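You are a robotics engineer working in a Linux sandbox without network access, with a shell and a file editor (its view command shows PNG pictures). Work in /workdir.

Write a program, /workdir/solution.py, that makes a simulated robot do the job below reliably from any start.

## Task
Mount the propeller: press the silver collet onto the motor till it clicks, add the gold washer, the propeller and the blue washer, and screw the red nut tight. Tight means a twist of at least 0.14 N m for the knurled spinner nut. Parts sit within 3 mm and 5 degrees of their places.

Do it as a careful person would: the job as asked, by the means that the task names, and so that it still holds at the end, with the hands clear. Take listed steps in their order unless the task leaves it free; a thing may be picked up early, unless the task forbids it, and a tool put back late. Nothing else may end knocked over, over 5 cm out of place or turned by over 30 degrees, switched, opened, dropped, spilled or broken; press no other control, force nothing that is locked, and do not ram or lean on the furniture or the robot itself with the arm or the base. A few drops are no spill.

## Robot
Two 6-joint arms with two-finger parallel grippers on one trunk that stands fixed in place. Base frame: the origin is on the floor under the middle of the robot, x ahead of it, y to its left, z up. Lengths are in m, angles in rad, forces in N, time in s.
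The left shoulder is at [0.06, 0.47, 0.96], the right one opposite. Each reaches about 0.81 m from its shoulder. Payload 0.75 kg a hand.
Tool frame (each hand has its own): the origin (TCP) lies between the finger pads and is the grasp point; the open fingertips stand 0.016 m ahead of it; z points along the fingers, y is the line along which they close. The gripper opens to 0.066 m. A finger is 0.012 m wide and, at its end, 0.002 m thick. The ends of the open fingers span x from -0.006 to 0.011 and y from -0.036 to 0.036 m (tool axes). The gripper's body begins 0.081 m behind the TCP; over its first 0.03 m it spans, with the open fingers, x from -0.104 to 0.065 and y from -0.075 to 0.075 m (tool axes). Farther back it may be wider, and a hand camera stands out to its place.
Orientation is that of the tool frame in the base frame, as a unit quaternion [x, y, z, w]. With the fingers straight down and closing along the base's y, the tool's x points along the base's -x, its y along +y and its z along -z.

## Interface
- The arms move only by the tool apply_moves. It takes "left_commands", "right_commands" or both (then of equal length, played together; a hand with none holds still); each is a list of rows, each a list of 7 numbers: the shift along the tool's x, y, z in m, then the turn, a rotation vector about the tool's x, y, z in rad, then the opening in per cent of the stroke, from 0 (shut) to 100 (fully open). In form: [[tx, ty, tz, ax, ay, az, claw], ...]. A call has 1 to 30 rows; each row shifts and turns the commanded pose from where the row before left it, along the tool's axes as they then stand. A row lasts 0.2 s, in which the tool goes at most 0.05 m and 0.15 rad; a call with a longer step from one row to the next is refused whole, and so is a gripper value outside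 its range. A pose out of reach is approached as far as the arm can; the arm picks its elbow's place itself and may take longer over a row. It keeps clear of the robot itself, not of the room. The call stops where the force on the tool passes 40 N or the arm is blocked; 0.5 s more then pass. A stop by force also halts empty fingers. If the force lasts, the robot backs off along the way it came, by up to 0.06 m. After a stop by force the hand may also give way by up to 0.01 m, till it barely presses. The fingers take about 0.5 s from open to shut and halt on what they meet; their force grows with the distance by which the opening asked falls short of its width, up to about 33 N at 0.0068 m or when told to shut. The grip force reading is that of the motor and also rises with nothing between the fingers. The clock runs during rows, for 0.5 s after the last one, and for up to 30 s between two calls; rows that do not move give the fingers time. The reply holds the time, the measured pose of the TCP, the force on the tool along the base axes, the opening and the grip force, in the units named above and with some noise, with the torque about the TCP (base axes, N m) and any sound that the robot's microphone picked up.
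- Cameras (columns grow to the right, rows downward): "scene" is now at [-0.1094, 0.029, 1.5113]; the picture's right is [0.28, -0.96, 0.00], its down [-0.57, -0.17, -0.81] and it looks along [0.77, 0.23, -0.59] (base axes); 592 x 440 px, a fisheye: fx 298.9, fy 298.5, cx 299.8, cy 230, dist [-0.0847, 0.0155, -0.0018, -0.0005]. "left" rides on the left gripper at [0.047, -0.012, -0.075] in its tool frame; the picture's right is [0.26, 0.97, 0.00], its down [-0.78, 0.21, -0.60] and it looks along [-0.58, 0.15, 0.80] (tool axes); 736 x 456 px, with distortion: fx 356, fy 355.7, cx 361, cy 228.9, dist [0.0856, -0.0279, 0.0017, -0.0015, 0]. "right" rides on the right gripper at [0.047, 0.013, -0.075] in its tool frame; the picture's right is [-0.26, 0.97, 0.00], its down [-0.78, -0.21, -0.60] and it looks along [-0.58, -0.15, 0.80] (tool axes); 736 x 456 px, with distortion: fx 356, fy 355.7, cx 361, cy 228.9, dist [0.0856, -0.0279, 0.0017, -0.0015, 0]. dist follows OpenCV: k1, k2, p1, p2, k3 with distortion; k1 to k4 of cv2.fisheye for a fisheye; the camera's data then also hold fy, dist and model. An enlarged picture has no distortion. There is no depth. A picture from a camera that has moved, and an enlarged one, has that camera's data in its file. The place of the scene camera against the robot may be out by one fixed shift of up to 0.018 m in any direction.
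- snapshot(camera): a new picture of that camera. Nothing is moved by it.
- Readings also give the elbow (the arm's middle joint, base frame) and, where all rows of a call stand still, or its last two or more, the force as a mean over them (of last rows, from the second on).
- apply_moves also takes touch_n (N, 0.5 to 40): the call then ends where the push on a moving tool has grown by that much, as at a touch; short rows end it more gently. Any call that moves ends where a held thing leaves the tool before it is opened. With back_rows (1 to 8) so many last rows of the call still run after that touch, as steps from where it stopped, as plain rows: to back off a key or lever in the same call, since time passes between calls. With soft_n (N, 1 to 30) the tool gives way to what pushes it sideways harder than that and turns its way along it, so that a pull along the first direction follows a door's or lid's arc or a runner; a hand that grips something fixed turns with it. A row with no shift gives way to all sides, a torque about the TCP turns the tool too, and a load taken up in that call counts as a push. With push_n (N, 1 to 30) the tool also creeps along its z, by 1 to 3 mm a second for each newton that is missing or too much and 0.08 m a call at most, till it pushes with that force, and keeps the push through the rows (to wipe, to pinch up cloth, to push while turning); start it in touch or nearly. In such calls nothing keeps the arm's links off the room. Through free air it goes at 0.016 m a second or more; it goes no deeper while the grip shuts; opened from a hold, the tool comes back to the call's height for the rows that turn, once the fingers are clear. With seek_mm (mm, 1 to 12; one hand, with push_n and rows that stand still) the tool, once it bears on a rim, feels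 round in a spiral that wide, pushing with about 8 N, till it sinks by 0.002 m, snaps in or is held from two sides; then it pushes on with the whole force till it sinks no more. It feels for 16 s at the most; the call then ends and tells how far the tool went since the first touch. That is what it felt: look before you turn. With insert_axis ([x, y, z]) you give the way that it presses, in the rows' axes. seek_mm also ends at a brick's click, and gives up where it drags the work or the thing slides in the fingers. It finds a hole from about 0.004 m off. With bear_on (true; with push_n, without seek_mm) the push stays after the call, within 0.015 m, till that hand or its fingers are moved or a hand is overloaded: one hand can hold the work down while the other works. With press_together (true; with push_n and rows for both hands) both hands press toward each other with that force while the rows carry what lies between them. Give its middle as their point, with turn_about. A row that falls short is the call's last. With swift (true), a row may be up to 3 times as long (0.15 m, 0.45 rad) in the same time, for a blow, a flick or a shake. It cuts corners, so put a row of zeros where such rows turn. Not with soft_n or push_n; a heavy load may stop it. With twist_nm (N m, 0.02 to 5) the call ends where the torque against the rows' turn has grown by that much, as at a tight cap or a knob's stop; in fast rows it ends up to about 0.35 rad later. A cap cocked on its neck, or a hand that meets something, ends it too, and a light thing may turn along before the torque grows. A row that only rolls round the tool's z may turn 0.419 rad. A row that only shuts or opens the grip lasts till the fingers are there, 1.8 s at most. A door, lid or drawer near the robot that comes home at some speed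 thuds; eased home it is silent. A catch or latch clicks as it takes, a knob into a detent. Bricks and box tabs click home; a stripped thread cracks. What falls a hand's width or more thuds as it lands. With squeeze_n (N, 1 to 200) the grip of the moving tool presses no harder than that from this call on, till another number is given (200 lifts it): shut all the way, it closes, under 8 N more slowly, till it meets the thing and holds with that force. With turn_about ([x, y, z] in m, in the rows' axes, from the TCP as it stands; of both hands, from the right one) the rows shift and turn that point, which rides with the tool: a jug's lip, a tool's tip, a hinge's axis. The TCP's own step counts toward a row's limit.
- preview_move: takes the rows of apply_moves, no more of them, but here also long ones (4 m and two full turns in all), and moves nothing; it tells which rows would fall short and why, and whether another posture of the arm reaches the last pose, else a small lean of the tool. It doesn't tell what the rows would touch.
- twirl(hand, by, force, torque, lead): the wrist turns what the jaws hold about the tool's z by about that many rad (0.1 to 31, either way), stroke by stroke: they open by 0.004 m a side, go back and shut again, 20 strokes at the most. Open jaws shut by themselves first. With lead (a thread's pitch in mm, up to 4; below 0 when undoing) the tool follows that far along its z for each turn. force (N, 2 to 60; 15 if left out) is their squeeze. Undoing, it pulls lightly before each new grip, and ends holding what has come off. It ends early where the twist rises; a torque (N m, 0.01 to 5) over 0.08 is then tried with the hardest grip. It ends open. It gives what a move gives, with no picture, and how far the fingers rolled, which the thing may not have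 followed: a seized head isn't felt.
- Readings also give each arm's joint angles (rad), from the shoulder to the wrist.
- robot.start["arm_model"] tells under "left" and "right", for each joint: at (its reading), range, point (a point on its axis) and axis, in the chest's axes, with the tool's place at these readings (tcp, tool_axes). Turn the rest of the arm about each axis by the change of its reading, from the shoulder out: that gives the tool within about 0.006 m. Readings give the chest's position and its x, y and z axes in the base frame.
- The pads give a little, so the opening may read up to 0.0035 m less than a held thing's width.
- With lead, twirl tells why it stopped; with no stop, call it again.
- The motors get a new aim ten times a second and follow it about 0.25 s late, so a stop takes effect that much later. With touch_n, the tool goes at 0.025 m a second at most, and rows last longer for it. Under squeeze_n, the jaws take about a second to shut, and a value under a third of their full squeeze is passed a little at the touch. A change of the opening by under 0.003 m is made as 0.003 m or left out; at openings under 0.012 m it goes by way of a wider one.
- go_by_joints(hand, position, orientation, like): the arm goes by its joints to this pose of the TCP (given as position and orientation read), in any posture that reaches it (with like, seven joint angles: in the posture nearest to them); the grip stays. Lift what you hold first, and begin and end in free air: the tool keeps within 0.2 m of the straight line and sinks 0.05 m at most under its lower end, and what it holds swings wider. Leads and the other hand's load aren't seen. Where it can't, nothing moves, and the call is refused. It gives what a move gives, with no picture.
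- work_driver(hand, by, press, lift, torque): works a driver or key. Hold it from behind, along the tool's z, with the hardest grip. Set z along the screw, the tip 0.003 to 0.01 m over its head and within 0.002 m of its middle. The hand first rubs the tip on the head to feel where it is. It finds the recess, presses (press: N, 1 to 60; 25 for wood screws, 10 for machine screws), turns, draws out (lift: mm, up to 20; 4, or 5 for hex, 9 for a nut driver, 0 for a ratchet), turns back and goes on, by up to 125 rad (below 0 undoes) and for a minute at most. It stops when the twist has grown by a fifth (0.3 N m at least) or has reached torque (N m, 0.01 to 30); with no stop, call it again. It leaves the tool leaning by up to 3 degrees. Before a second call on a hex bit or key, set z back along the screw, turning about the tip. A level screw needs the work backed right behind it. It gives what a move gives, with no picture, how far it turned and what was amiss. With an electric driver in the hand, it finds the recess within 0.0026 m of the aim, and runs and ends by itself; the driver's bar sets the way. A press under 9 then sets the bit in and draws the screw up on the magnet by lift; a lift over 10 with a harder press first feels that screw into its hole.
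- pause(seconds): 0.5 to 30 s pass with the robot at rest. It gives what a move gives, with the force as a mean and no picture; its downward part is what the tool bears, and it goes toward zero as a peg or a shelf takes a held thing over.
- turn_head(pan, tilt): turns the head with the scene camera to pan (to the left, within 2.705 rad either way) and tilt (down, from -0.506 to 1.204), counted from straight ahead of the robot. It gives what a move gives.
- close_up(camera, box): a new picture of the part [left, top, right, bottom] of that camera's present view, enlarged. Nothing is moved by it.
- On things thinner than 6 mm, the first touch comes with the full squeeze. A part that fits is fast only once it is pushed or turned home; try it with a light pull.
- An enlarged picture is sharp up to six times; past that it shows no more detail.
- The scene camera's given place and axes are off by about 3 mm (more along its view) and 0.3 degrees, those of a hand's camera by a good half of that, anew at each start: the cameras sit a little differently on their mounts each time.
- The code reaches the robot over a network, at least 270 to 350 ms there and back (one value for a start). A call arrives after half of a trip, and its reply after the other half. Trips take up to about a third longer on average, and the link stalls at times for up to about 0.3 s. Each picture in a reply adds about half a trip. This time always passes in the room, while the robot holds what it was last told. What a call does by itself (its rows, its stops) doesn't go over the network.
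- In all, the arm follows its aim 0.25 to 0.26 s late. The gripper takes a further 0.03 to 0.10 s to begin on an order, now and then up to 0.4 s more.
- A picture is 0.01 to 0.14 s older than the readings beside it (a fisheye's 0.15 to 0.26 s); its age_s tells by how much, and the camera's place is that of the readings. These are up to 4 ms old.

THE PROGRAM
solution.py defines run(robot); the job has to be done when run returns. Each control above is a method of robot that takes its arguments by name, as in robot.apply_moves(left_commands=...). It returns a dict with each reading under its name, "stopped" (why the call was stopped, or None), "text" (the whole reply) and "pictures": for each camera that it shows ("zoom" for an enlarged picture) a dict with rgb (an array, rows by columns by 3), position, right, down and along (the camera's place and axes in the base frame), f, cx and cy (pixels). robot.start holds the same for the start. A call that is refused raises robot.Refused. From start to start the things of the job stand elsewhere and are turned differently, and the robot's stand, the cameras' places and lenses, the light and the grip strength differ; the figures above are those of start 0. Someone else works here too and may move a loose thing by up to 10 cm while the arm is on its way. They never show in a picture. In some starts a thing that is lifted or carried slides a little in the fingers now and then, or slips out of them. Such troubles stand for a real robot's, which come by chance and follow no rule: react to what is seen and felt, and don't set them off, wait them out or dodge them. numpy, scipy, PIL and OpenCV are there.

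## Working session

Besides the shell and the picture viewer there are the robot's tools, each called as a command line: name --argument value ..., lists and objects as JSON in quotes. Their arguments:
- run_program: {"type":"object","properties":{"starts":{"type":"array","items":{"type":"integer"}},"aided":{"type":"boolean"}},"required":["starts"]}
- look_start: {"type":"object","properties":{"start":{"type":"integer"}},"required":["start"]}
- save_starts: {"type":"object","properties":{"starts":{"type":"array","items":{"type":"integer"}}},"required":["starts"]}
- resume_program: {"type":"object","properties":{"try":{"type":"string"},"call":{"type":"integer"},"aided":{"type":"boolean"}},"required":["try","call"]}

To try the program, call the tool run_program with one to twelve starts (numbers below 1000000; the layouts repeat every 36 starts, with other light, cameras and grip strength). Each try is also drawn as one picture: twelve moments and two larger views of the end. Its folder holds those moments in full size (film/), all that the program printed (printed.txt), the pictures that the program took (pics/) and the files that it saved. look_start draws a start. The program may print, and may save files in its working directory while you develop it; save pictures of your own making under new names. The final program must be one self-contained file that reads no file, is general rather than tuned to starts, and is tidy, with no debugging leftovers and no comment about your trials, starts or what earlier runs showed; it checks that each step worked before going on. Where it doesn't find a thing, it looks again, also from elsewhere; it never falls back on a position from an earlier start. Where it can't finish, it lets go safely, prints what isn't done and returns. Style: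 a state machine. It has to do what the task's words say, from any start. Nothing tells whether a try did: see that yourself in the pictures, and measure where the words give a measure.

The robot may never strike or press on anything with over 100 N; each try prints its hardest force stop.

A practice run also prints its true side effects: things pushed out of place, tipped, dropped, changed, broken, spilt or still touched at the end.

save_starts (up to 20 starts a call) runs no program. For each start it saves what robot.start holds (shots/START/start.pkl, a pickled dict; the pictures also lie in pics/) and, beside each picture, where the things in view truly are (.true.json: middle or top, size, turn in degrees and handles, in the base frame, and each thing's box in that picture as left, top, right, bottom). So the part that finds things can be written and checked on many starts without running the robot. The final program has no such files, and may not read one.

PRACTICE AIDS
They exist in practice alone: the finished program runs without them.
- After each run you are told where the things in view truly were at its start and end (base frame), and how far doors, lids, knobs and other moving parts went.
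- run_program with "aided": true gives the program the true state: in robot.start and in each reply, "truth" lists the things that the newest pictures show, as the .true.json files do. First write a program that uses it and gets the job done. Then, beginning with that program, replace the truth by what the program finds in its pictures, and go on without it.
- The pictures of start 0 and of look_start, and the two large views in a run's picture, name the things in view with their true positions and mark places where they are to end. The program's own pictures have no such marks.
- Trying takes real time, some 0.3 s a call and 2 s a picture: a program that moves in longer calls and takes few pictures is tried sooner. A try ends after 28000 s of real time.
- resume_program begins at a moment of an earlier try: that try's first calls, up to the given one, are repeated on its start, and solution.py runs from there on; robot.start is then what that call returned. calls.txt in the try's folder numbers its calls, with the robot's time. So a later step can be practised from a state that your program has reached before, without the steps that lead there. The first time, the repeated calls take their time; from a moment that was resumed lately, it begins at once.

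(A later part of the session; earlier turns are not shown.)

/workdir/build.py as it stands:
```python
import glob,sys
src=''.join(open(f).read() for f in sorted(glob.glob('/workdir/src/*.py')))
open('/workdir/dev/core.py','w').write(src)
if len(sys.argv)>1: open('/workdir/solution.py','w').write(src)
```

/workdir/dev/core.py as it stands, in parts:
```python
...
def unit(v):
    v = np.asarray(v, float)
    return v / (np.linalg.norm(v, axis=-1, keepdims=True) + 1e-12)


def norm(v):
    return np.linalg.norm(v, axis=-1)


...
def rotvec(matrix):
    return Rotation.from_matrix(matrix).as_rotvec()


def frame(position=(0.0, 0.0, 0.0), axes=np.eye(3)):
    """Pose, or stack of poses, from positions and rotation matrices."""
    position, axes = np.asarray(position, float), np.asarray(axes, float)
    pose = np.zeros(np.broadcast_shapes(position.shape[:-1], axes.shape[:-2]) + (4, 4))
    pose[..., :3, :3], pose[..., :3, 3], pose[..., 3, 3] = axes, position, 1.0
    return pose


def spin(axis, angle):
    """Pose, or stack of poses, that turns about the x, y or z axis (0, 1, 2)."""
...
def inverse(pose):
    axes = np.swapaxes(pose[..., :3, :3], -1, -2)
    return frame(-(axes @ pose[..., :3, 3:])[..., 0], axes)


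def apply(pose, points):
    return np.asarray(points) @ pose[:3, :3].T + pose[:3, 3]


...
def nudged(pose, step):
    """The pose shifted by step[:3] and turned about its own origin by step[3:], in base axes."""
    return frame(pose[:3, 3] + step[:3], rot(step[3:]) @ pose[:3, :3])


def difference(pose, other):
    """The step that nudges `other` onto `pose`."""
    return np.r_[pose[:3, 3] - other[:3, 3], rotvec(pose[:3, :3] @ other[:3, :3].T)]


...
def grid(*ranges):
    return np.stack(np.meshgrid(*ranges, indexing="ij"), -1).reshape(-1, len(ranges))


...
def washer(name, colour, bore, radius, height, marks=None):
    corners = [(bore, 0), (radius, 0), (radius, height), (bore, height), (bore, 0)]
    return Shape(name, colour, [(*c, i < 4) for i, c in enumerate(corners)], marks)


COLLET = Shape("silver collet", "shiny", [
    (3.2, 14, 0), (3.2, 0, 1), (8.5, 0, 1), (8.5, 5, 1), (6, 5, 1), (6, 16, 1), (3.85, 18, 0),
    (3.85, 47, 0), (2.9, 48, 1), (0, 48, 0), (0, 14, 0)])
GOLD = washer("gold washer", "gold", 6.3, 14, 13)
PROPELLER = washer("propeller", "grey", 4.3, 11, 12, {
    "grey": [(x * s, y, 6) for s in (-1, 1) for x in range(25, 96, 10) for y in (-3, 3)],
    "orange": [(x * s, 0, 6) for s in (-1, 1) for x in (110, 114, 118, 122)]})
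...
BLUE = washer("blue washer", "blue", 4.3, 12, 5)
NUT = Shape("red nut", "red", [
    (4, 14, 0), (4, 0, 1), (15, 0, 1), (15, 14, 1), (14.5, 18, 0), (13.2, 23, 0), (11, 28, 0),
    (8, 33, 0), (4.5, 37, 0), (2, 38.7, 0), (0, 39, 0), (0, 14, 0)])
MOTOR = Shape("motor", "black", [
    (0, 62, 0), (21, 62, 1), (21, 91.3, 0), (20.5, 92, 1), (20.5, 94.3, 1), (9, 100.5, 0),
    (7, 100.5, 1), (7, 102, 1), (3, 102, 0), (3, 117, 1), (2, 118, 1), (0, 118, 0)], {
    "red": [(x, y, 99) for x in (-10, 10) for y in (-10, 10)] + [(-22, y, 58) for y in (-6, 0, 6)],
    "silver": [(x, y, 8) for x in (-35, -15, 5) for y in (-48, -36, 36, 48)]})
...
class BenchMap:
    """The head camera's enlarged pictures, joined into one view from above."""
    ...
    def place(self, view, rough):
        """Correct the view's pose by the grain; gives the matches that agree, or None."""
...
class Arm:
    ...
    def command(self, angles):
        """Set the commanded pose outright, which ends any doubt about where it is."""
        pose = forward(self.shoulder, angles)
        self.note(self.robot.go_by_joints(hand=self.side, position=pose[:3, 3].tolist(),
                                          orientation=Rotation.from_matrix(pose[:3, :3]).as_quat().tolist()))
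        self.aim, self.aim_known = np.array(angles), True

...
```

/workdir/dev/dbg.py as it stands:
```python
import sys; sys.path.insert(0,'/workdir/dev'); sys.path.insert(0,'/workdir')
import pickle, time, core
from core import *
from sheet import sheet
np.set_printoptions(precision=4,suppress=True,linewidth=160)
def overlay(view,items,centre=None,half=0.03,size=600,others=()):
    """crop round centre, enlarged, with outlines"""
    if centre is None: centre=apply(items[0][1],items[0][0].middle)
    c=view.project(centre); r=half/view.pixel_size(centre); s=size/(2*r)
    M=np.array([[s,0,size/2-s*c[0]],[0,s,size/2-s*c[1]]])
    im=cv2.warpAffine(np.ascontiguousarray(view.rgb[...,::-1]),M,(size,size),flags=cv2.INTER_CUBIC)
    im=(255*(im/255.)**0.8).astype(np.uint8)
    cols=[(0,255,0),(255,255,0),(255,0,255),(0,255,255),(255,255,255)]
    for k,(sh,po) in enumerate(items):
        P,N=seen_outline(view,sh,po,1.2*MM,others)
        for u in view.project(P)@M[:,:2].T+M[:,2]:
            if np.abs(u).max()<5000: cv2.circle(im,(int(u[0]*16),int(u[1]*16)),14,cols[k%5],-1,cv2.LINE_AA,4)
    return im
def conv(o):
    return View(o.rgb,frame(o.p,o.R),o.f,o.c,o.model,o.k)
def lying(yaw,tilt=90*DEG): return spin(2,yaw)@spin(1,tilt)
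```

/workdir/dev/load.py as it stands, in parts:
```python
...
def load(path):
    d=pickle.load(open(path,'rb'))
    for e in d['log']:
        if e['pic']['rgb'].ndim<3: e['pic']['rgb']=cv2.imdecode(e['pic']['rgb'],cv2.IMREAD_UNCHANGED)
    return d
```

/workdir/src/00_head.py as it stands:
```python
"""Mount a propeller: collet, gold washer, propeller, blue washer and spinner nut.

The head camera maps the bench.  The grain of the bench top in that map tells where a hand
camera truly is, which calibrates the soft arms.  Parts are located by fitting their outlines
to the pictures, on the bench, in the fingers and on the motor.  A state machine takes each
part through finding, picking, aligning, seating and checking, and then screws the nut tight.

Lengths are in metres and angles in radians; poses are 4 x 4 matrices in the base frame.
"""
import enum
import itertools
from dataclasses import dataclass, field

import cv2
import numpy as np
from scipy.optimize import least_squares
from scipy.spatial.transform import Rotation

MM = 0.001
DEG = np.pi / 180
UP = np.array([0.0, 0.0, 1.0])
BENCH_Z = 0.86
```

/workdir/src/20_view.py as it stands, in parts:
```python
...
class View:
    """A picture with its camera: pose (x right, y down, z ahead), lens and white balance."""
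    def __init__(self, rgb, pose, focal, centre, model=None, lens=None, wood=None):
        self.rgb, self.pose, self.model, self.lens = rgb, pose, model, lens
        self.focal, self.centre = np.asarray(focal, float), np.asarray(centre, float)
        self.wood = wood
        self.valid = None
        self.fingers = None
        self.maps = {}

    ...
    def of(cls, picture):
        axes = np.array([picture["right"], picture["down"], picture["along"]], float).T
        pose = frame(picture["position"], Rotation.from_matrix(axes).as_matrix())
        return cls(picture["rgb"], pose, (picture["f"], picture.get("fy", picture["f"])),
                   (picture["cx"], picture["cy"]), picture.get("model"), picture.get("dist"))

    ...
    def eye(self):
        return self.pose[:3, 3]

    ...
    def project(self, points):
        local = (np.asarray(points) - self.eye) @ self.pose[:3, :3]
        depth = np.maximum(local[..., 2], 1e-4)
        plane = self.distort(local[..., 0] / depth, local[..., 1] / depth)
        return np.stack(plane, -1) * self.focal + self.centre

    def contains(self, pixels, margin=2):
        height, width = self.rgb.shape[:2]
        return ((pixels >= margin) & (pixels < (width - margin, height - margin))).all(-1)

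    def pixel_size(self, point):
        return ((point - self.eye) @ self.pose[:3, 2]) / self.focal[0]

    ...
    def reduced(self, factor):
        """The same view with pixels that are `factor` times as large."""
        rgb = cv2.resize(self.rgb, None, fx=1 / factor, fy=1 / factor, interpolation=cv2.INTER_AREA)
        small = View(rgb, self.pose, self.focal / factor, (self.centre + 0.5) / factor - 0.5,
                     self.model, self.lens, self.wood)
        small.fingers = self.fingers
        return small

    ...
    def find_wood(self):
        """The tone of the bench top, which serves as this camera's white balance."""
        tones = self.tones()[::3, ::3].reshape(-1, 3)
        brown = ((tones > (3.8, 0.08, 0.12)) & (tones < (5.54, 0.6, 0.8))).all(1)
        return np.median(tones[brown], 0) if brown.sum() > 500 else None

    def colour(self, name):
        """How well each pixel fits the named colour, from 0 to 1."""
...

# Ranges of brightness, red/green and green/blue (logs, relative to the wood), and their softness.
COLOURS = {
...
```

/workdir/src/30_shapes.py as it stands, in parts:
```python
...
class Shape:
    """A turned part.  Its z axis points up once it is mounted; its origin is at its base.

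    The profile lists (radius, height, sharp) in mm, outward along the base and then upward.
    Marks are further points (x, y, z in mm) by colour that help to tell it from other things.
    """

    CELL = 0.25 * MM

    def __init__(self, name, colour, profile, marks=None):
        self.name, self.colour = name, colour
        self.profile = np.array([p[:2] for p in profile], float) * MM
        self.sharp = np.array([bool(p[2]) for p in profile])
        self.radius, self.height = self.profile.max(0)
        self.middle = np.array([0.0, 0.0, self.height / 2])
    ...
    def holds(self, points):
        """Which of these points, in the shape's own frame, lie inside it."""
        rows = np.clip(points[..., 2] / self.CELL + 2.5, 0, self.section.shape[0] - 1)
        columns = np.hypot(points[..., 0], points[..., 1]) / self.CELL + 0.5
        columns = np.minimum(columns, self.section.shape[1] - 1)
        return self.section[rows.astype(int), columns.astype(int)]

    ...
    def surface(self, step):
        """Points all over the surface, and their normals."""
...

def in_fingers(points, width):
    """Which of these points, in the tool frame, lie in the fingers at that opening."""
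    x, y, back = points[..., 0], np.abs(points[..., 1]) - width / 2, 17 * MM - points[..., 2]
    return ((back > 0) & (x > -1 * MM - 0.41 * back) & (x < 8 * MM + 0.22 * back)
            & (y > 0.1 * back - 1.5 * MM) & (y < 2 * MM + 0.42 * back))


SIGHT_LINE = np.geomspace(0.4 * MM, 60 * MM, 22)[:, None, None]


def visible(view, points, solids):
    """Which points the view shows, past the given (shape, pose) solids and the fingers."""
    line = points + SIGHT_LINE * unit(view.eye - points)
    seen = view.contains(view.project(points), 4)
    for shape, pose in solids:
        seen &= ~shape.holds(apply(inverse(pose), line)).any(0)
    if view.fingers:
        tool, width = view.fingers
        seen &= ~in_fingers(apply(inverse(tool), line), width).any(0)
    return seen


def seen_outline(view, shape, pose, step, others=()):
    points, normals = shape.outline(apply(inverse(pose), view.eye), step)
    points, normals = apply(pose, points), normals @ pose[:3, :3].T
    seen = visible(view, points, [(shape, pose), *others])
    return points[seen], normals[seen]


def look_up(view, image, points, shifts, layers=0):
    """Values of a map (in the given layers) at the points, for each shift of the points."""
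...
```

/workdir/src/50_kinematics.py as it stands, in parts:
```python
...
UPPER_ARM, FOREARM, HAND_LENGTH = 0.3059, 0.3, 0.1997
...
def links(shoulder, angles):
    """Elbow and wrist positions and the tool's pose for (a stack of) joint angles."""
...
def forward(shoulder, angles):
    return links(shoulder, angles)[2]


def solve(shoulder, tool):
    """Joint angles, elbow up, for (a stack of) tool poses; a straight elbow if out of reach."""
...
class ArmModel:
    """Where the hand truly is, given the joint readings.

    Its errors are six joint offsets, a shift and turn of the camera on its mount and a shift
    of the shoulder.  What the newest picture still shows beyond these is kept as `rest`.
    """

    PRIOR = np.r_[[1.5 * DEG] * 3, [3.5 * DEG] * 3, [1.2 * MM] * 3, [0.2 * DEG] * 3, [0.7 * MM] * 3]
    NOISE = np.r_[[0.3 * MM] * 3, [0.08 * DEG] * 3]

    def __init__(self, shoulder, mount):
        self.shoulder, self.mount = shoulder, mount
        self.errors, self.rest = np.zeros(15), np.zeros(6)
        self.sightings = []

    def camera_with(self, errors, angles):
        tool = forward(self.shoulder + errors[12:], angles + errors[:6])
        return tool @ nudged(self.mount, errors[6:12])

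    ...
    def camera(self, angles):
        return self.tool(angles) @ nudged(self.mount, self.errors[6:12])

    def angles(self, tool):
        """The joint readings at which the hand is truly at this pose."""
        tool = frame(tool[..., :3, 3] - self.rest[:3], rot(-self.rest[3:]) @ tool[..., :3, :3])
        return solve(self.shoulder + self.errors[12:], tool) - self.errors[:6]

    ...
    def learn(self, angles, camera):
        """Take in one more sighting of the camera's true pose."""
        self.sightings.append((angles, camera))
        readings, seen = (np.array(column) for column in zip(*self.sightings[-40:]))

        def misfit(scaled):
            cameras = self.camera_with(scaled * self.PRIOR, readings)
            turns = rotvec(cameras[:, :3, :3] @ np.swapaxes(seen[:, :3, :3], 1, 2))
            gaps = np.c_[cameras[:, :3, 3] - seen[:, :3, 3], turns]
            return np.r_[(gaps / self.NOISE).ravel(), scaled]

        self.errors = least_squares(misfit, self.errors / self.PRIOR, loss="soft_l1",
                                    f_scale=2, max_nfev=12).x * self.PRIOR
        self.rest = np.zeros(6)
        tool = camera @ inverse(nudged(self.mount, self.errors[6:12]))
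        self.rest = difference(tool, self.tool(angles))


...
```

View /workdir/v/a.png

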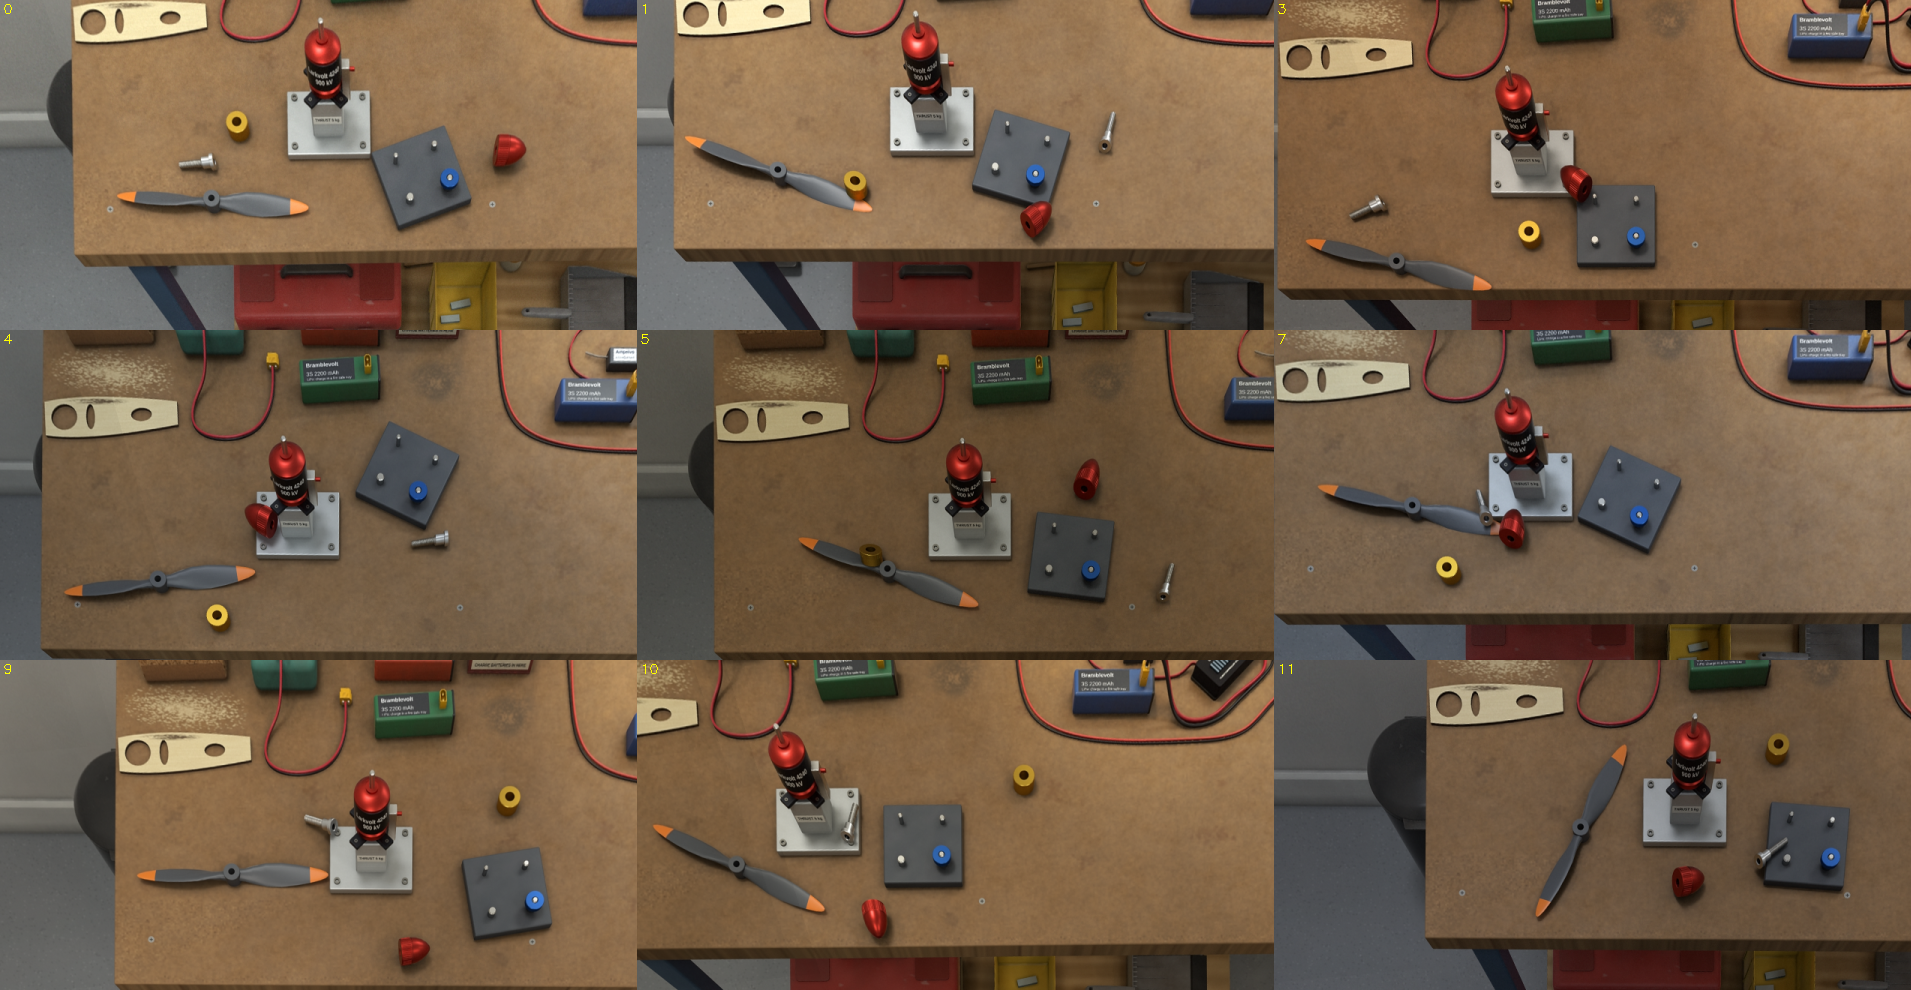

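```bash
cd /workdir; df -h . | tail -1
cat > src/25_hand.py <<'E'


# ---------------------------------------------------------------- the shape of a hand

# The hand's body as boxes in the tool frame: the lowest and the highest corner of each.
BODY = np.array([
    [(-28, -48, -80), (28, 48, -40)], [(-39, -76, -104), (18, 76, -78)],
    [(18, -25, -112), (65, 25, -73)], [(-103, -22, -139), (-39, 22, -91)],
    [(-117, -22, -139), (-103, 22, -112)], [(-40, -45, -160), (40, 45, -104)],
    [(-35, -35, -235), (35, 35, -160)]], np.float32) * MM
BODY_CORNERS = np.vstack([grid(*box.T) for box in BODY])
FINGERTIPS = grid([0.5 * MM, 6.5 * MM], [-0.5, 0.5], [16 * MM])


def finger_gap(points, shut, opened):
    """Distance of points in the tool frame from the fingers, between these two openings."""
    x, y, back = points[..., 0], np.abs(points[..., 1]), 16 * MM - points[..., 2]
    return np.max([-back, back - 60 * MM, 0.92 * (0.5 * MM - 0.41 * back - x),
                   x - 6.5 * MM - 0.22 * back, shut / 2 - 1.1 * MM + 0.1 * back - y,
                   0.92 * (y - opened / 2 - 1 * MM - 0.42 * back)], 0)


def body_gap(points):
    """Distance of points in the tool frame from the hand's body."""
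    x, y, z = np.moveaxis(points, -1, 0)
    gap = np.inf
    for low, high in BODY:
        outside = [np.maximum(low[k] - c, c - high[k]) for k, c in enumerate((x, y, z))]
        gap = np.minimum(gap, np.maximum(np.maximum(outside[0], outside[1]), outside[2]))
    return gap


def in_frames(poses, points):
    """The points as seen from each of a stack of poses."""
    return np.float32(points - poses[..., None, :3, 3]) @ np.float32(poses[..., :3, :3])
E
python3 - <<'E'
import re
p='/workdir/src/30_shapes.py'; s=open(p).read()
a=s.index('def in_fingers'); b=s.index('def seen_outline')
s=s[:a]+'''SIGHT_LINE = np.geomspace(0.4 * MM, 60 * MM, 22)[:, None, None]
FAR_SIGHT_LINE = np.arange(50 * MM, 260 * MM, 12 * MM)[:, None, None]


def visible(view, points, solids):
    """Which points the view shows, past the given (shape, pose) solids and the hand."""
    towards = unit(view.eye - points)
    line = points + SIGHT_LINE * towards
    seen = view.contains(view.project(points), 4)
    for shape, pose in solids:
        seen &= ~shape.holds(apply(inverse(pose), line)).any(0)
    if view.hand:
        tool, width = view.hand
        seen &= finger_gap(in_frames(tool, line), width, width).min(0) > 0.8 * MM
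        if norm(view.eye - tool[:3, 3]) > 0.3:
            seen &= body_gap(in_frames(tool, points + FAR_SIGHT_LINE * towards)).min(0) > 0
    return seen


'''+s[b:]
s=s.replace("""    Marks are further points (x, y, z in mm) by colour that help to tell it from other things.
    \"\"\"
""","""    Marks are further points (x, y, z in mm) by colour that help to tell it from other things.
    \"\"\"
""")
open(p,'w').write(s)
p='/workdir/src/20_view.py'; s=open(p).read()
s=s.replace('self.fingers = None','self.hand = None').replace('small.fingers = self.fingers','small.hand = self.hand')
open(p,'w').write(s)
p='/workdir/src/50_kinematics.py'; s=open(p).read()
s=s.replace("""    NOISE = np.r_[[0.3 * MM] * 3, [0.08 * DEG] * 3]
""","""    LOOSE = np.r_[PRIOR[:12], [4 * MM] * 3]
    NOISE = np.r_[[0.3 * MM] * 3, [0.08 * DEG] * 3]
""").replace("cameras = self.camera_with(scaled * self.PRIOR, readings)","cameras = self.camera_with(scaled * self.LOOSE, readings)").replace("""self.errors / self.PRIOR, loss="soft_l1",
                                    f_scale=2, max_nfev=12).x * self.PRIOR""","""self.errors / self.LOOSE, loss="soft_l1",
                                    f_scale=2, max_nfev=12).x * self.LOOSE""")
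open(p,'w').write(s)
E
cat > src/55_arm.py <<'E'


# ---------------------------------------------------------------- moving an arm

FULL_OPENING = 66 * MM
SAG = np.array([0.0, -0.85, -0.5, 0.0, 0.0, 0.0]) * DEG
PLAY = np.array([0.1, 0.65, 0.15, 0.1, 0.15, 0.05]) * DEG
MOST_LEAD = 1.5 * PLAY + 0.4 * DEG


class Interrupted(Exception):
    """A move in free air did not get to its end."""


class Arm:
    """One arm: its readings, the joint angles that it is commanded to, and its moves.

    A soft joint rests short of its command by its sag under gravity, and by its play against
    the way it came.  Moves add both to the command.
    """

    def __init__(self, robot, side):
        self.robot, self.side = robot, side
        start = robot.start
        self.outward = 1 if side == "left" else -1
        self.shoulder = np.array(start["chest position"]) + (0.06, 0.47 * self.outward, 0.0)
        mount = inverse(self.read_pose(start)) @ View.of(start["pictures"][side]).pose
        self.model = ArmModel(self.shoulder, mount)
        self.note(start)
        self.aim, self.aim_known = self.angles + SAG, False
        self.claw = 100.0
        self.home = solve(self.shoulder, frame((0.25, 0.58 * self.outward, 1.12)) @ spin(1, np.pi))

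    def read_pose(self, reply):
        return frame(reply[self.side + "_position"],
                     Rotation.from_quat(reply[self.side + "_orientation"]).as_matrix())

    def note(self, reply):
        self.reply = reply
        self.angles = solve(self.shoulder, self.read_pose(reply))
        self.width = reply[self.side + "_gripper_width"]
        self.torque = np.array(reply[self.side + "_wrist_torque"])
        self.force = np.array(reply[self.side + "_ft_force"])

    @property
    def pose(self):
        return self.model.tool(self.angles)

    @property
    def parked(self):
        return np.abs(self.angles - self.home).max() < 0.1

    def play(self, aims, **options):
        """Command the joints through these angles, one row each; tells why it stopped, if so."""
        for first in range(0, len(aims), 30):
            chunk = np.vstack([self.aim, aims[first:first + 30]])
            poses = forward(self.shoulder, chunk)
            steps = inverse(poses[:-1]) @ poses[1:]
            rows = np.c_[steps[:, :3, 3], rotvec(steps[:, :3, :3]), np.full(len(steps), self.claw)]
            self.note(self.robot.apply_moves(**{self.side + "_commands": rows.tolist()}, **options))
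            self.aim = chunk[-1]
            if self.reply["stopped"]:
                self.aim, self.aim_known = self.angles + SAG, False
                return self.reply["stopped"]
        return None

    def regain(self):
        """Set the commanded pose outright, which ends any doubt about where it is."""
        self.aim = self.angles + SAG
        pose = forward(self.shoulder, self.aim)
        self.note(self.robot.go_by_joints(hand=self.side, position=pose[:3, 3].tolist(),
                                          orientation=Rotation.from_matrix(pose[:3, :3]).as_quat().tolist()))
        self.aim_known = True

    def follow(self, path, dwell=2, afresh=False, **options):
        """Take the joints through the angles of the path, making up for sag and play."""
        steps = np.diff(np.vstack([self.angles, path]), axis=0)
        way = np.sign(steps) * (np.abs(steps).sum(0) > 0.03 * DEG)
        lead = np.clip(self.aim - self.angles - SAG, -MOST_LEAD, MOST_LEAD) * (not afresh)
        lead = SAG + np.where((way == 0) | (way * lead > PLAY), lead, way * PLAY)
        aims = np.vstack([self.angles + lead[0], path + lead, *[path[-1] + lead[-1]] * dwell])
        return self.play(aims, **options)

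    def rows_for(self, start, end, speed):
        """How many rows a move in joint space needs at this share of the top speed."""
        poses = forward(self.shoulder, np.linspace(start, end, 13))
        steps = inverse(poses[:-1]) @ poses[1:]
        need = max(norm(steps[:, :3, 3]).max() / 0.045, norm(rotvec(steps[:, :3, :3])).max() / 0.14)
        return max(1, int(np.ceil(12 * need / speed)))

    def travel(self, waypoints):
        """Go briskly through the waypoints, straight in joint space."""
        if not self.aim_known:
            self.regain()
        path = []
        for start, end in zip([self.angles, *waypoints], waypoints):
            count = self.rows_for(start, end, 0.55) + 1
            t = np.arange(1, count + 1) / count
            share = t - 0.4 * np.sin(2 * np.pi * t) / (2 * np.pi)
            path.extend(start + share[:, None] * (end - start))
        stopped = self.follow(np.array(path), afresh=True)
        if stopped or np.abs(self.angles - path[-1]).max() > 5 * DEG:
            self.aim_known = False
            raise Interrupted(stopped or "the arm fell short")

    def line(self, target, step):
        """Joint angles along the straight line to the target pose."""
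        start = self.pose
        change = difference(target, start)
        count = max(1, int(np.ceil(max(norm(change[:3]) / step, norm(change[3:]) / 0.05))))
        return self.model.angles(np.array([nudged(start, change * k / count) for k in range(1, count + 1)]))

    def glide(self, target, step=6 * MM, **options):
        return self.follow(self.line(target, step), **options)

    def settle(self, target, sideways=0.5 * MM, upward=1.5 * MM, tries=8):
        """Creep to the target pose in small corrections; gives the sideways error that is left."""
        for _ in range(tries):
            pose = self.pose
            error = difference(target, pose)
            level = abs(error[2]) < upward
            if level and norm(error[:2]) < sideways and norm(error[3:]) < 1.2 * DEG:
                break
            error[2] *= not level
            moved = self.model.tool(self.angles + 1e-4 * np.eye(6))
            weights = 1 / np.r_[0.2 * MM, 0.2 * MM, 0.8 * MM, [0.5 * DEG] * 3]
            rows = np.array([difference(p, pose) for p in moved]).T / 1e-4 * weights[:, None]
            ease = np.array([0.5, 0.01 if level else 0.5, 0.5, 0.3, 0.3, 0.5]) * DEG
            step = np.linalg.solve(rows.T @ rows + np.diag(ease ** -2), rows.T @ (error * weights))
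            if self.follow(self.angles + 0.8 * step[None], dwell=1):
                break
        return norm(difference(target, self.pose)[:2])

    def grip(self, opening, dwell=4, **options):
        self.claw = float(np.clip(100 * opening / FULL_OPENING, 0, 100))
        return self.play(np.tile(self.aim, (dwell, 1)), **options)
E
cat > src/60_eyes.py <<'E'


# ---------------------------------------------------------------- looking

class Eyes:
    """Takes pictures and gives them their true camera poses."""

    TILE = 98

    def __init__(self, robot):
        self.robot = robot
        robot.turn_head(pan=0.1, tilt=0.85)
        robot.pause(seconds=0.5)
        self.woods, self.corrections = {}, {"scene": np.eye(4)}
        self.wide = self.snapshot("scene")
        self.map = None

    def snapshot(self, camera):
        view = View.of(self.robot.snapshot(camera=camera)["pictures"][camera])
        view.wood = view.find_wood()
        if view.wood is None:
            view.wood = self.woods.get(camera, TYPICAL_WOOD)
        self.woods[camera] = view.wood
        return view

    def close_up(self, camera, wide, centre, size):
        size = np.array(size, float)
        low = np.clip(centre - size / 2, 0, np.array(wide.rgb.shape[1::-1]) - size)
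        reply = self.robot.close_up(camera=camera, box=[*low.tolist(), *(low + size).tolist()])
        view = View.of(reply["pictures"]["zoom"])
        view.pose, view.wood = self.corrections[camera] @ view.pose, self.woods[camera]
        return view

    def survey(self):
        """Map the bench anew with the head camera."""
        pixels = self.wide.project(grid([0.22, 0.45, 0.72], [-0.45, 0.05, 0.58], [BENCH_Z]))
        low, high = pixels.min(0) + self.TILE / 2, pixels.max(0) - self.TILE / 2
        centres = grid(np.linspace(low[0], high[0], 4), np.linspace(low[1], high[1], 2))
        tiles = [self.close_up("scene", self.wide, c, (self.TILE, self.TILE)) for c in centres]
        woods = [w for w in (tile.find_wood() for tile in tiles) if w is not None]
        if woods:
            self.woods["scene"] = np.median(woods, 0)
        for tile in tiles:
            tile.wood = self.woods["scene"]
        self.map = BenchMap(tiles)

    def correct_head(self, step):
        self.corrections["scene"] = nudged(self.map.camera, step) @ inverse(self.map.camera)
        for view in (self.wide, *self.map.tiles):
            view.pose = self.corrections["scene"] @ view.pose
        self.map = BenchMap(self.map.tiles)

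    def from_head(self, point, arm=None):
        """An enlarged picture of the point; the given arm's hand may be in the way."""
        view = self.close_up("scene", self.wide, self.wide.project(point), (self.TILE, self.TILE))
        view.hand = arm and (arm.pose, arm.width)
        return view

    def around_hand(self, arm):
        """A picture of the hand camera.  If it shows enough bench, the arm's model learns from it."""
        view = self.snapshot(arm.side)
        read = view.pose
        arm.angles = solve(arm.shoulder, read @ inverse(arm.model.mount))
        view.pose = arm.model.camera(arm.angles)
        view.placed = bool(self.map.place(view, False) or self.map.place(view, True))
        if view.placed:
            arm.model.learn(arm.angles, view.pose)
        self.corrections[arm.side] = view.pose @ inverse(read)
        view.hand = (arm.pose, arm.width)
        return view

    def from_hand(self, arm, point, breadth=0.11):
        """An enlarged picture of the point, about so wide there."""
        wide = self.around_hand(arm)
        size = np.clip(breadth / wide.pixel_size(point), 150, 600)
        view = self.close_up(arm.side, wide, wide.project(point), (size, 0.62 * size))
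        view.hand, view.placed = wide.hand, wide.placed
        return view
E
cat > src/65_room.py <<'E'


# ---------------------------------------------------------------- what is in the way

def box(low, high, step):
    """Points on the top and the sides of a box whose corners are given in mm."""
    points = grid(*(np.linspace(a, b, int((b - a) / step) + 2) for a, b in zip(low, high)))
    return points[(points == high).any(1) | (points[:, :2] == low[:2]).any(1)] * MM


STAND = np.vstack([
    box((-42, -55, 8), (42, 55, 9), 7), box((-20, -20, 12), (20, 20, 60), 6),
    box((20, -20, 12), (38, 20, 50), 7), box((-6, -33, 12), (6, -22, 85), 6),
    box((-3, -41, 74), (3, -33, 80), 6), MOTOR.surface(6 * MM)[0],
    *(box((x - 8, y - 8, 49), (x + 8, y + 8, 56), 8) for x in (-22, 22) for y in (-22, 22))])
PEGS = grid([-27, 27], [-27, 27])
BLOCK = np.vstack([box((-52, -52, 9), (52, 52, 10), 7),
                   *(box((x - 3, y - 3, 12), (x + 3, y + 3, 25), 6) for x, y in PEGS)])
BLADES = np.array([(side * x, y * half, 6 + side * y * rise)
                   for x, half, rise in zip(range(16, 128, 5), np.interp(range(16, 128, 5), (16, 60, 126), (5, 12, 4)),
                                            np.interp(range(16, 128, 5), (16, 60, 126), (3, 4, 1)))
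                   for side in (-1, 1) for y in (-1, 0, 1)]) * MM
# Further back on the bench stand other things: from so far behind the motor, up to so high.
CLUTTER = ((0.13, 0.04), (0.2, 0.1), (0.28, 0.3))


def bulk(shape):
    """Points all over a part."""
    return np.vstack([shape.skin[0], BLADES]) if shape is PROPELLER else shape.skin[0]


def find_block(top, washer):
    """The peg block's pose, given that this washer sits on one of its pegs; else None."""
    poses = (frame((*washer[:2, 3], BENCH_Z)) @ spin(2, np.arange(0, 360, 2) * DEG)
             @ frame((*PEGS[0] * MM, 0)))
    edge = box((-1000, -1000, 0), (1000, 1000, 0), 200)
    edge = edge[np.abs(edge).max(1) == 1]
    dark = np.maximum(top.colour("grey"), top.colour("black"))
    inside, outside = ([look_up(top, dark, apply(pose, edge * half + 10 * MM * UP), np.zeros((1, 3))).mean()
                        for pose in poses] for half in (48 * MM, 60 * MM))
    scores = np.subtract(inside, outside)
    return poses[scores.argmax()] if scores.max() > 0.3 else None


class Room:
    """The things on the bench as points, and how well a hand keeps clear of them."""

    BODY_MARGIN = 5 * MM

    def __init__(self, motor, block, things):
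        clouds = [apply(motor, STAND), *(apply(pose, bulk(shape)) for shape, pose in things)]
        if block is not None:
            clouds.append(apply(block, BLOCK))
        self.points, self.motor = np.vstack(clouds), motor[:3, 3]

    def above_bench(self, tools, opening):
        """How far the hand, at each of these poses, stays above the bench and its clutter."""
        axes, origins = tools[..., :3, :3], tools[..., :3, 3:]
        tips = (axes @ (FINGERTIPS * (1, opening, 1)).T + origins)[..., 2, :] - BENCH_Z
        x, _, z = np.moveaxis(axes @ BODY_CORNERS.T + origins, -2, 0)
        body = z - BENCH_Z
        for behind, height in CLUTTER:
            body = np.minimum(body, np.maximum(self.motor[0] + behind - x, z - BENCH_Z - height))
        return np.minimum(tips.min(-1), body.min(-1) - self.BODY_MARGIN)

    def clearance(self, arm, angles, shut, opened, load=None):
        """The least gap round the arm, and round the points that it carries, at each posture."""
        tools = arm.model.tool(angles)
        elbows, wrists, _ = links(arm.shoulder, angles + arm.model.errors[:6])
        gaps = self.above_bench(tools, opened)
        for k, (tool, elbow, wrist) in enumerate(zip(tools, elbows, wrists)):
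            local = in_frames(tool, self.points)
            high = self.points[self.points[:, 2] > min(wrist[2], elbow[2]) - 0.1] - wrist
            along = np.clip(high @ (elbow - wrist) / FOREARM ** 2, 0, 1)
            gaps[k] = min(gaps[k], finger_gap(local, shut, opened).min(),
                          body_gap(local).min() - self.BODY_MARGIN,
                          norm(high - along[:, None] * (elbow - wrist)).min(initial=1) - 0.055)
            if load is not None:
                gaps[k] = min(gaps[k], cdist(local[::2], load).min(), apply(tool, load)[:, 2].min() - BENCH_Z)
        return gaps

    def route(self, arm, goal, load=None):
        """Waypoints to the goal, with the arm raised on the way as far as is needed."""
        ends = np.array([arm.angles, goal])
        wanted = np.minimum(self.clearance(arm, ends, 0, arm.width, load) - 2 * MM, 30 * MM)
        best = (-np.inf, None)
        for rise in (0.0, 0.12, 0.24, 0.36, 0.5, 0.65):
            heights = forward(arm.shoulder, ends)[:, 2, 3]
            rises = np.maximum(rise - (heights - heights.min()) / 0.5, 0)
            raised = ends - rises[:, None] * np.eye(6)[1]
            count = 2 * arm.rows_for(*raised, 1.0) + 2
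            gaps = self.clearance(arm, np.linspace(*raised, count), 0, arm.width, load)
            needed = np.minimum(30 * MM, np.minimum(wanted[0] + 0.1 * np.linspace(0, 1, count) + rises[0],
                                                    wanted[1] + 0.1 * np.linspace(1, 0, count) + rises[1]))
            waypoints = [*raised[rises > 0.01], goal]
            if (gaps >= needed).all():
                return waypoints
            best = max(best, (gaps.min(), waypoints), key=lambda entry: entry[0])
        return best[1]
E
sed -i 's/^from scipy.spatial.transform import Rotation/from scipy.spatial.distance import cdist\nfrom scipy.spatial.transform import Rotation/' src/00_head.py
python3 - <<'E'
p='/workdir/src/20_view.py'; s=open(p).read()
s=s.replace("        self.hand = None\n","        self.hand = None\n        self.placed = True\n")
s=s.replace("# Ranges of brightness","TYPICAL_WOOD = np.array([5.0, 0.33, 0.38])\n# Ranges of brightness")
open(p,'w').write(s)
E
python3 build.py; python3 - <<'E'
import sys; sys.path.insert(0,'/workdir/dev')
from dbg import *
print(len(STAND),len(BLOCK),len(BLADES),[len(s.skin[0]) for s in (COLLET,GOLD,PROPELLER,BLUE,NUT,MOTOR)])
for s in range(12):
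    B,views,truth=pickle.load(open(f'/workdir/dev/prep{s}.pkl','rb'))
    for v in views+B.tiles+[B.top]: v.hand=None
    b=truth['prop washer']['centre']; t=time.time()
    P=find_block(B.top,frame(b))
    print(s,B.top.wood, views[0].wood, None if P is None else (P[:2,3]-truth['peg block']['centre'][:2])*1e3, round(time.time()-t,2))
E
```

```text
/dev/vda        252G  2.4G   79G   3% /
1284 448 138 [385, 150, 174, 86, 230, 257]
0 [5.0655 0.2363 0.3384] [5.0425 0.2102 0.3292] [-6.1173  1.8827] 0.43
1 [5.0651 0.2277 0.3202] [5.1944 0.2087 0.3118] [-0.6037  0.5119] 0.47
2 [4.8707 0.2678 0.3529] [4.8795 0.2526 0.3329] [-1.6037  2.5119] 0.44
3 [4.9072 0.2829 0.362 ] [4.862  0.3136 0.3903] [-2.9702  2.6744] 0.46
4 [4.799  0.2109 0.2926] [4.8119 0.2393 0.3111] [ 0.1035 -0.5686] 0.4
5 [4.6715 0.2554 0.3886] [4.9081 0.2601 0.3666] [-0.3256  1.0298] 0.41
6 [4.8837 0.2686 0.3709] [5.0274 0.2627 0.3378] [-5.3162  2.6476] 0.35
7 [4.8246 0.1875 0.2352] [4.7992 0.2001 0.2559] [-0.3524  0.6838] 0.39
8 [4.8609 0.2489 0.3126] [4.8525 0.2431 0.3441] [0. 0.] 0.37
9 [4.9547 0.2578 0.3582] [4.9956 0.3066 0.3684] [-5.8628  3.6062] 0.36
10 [4.913  0.2579 0.373 ] [4.774  0.1755 0.2879] [-4.0204  3.4949] 0.42
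11 [4.7352 0.2301 0.285 ] [4.7797 0.2156 0.3139] [-0.1823  0.0508] 0.36
```

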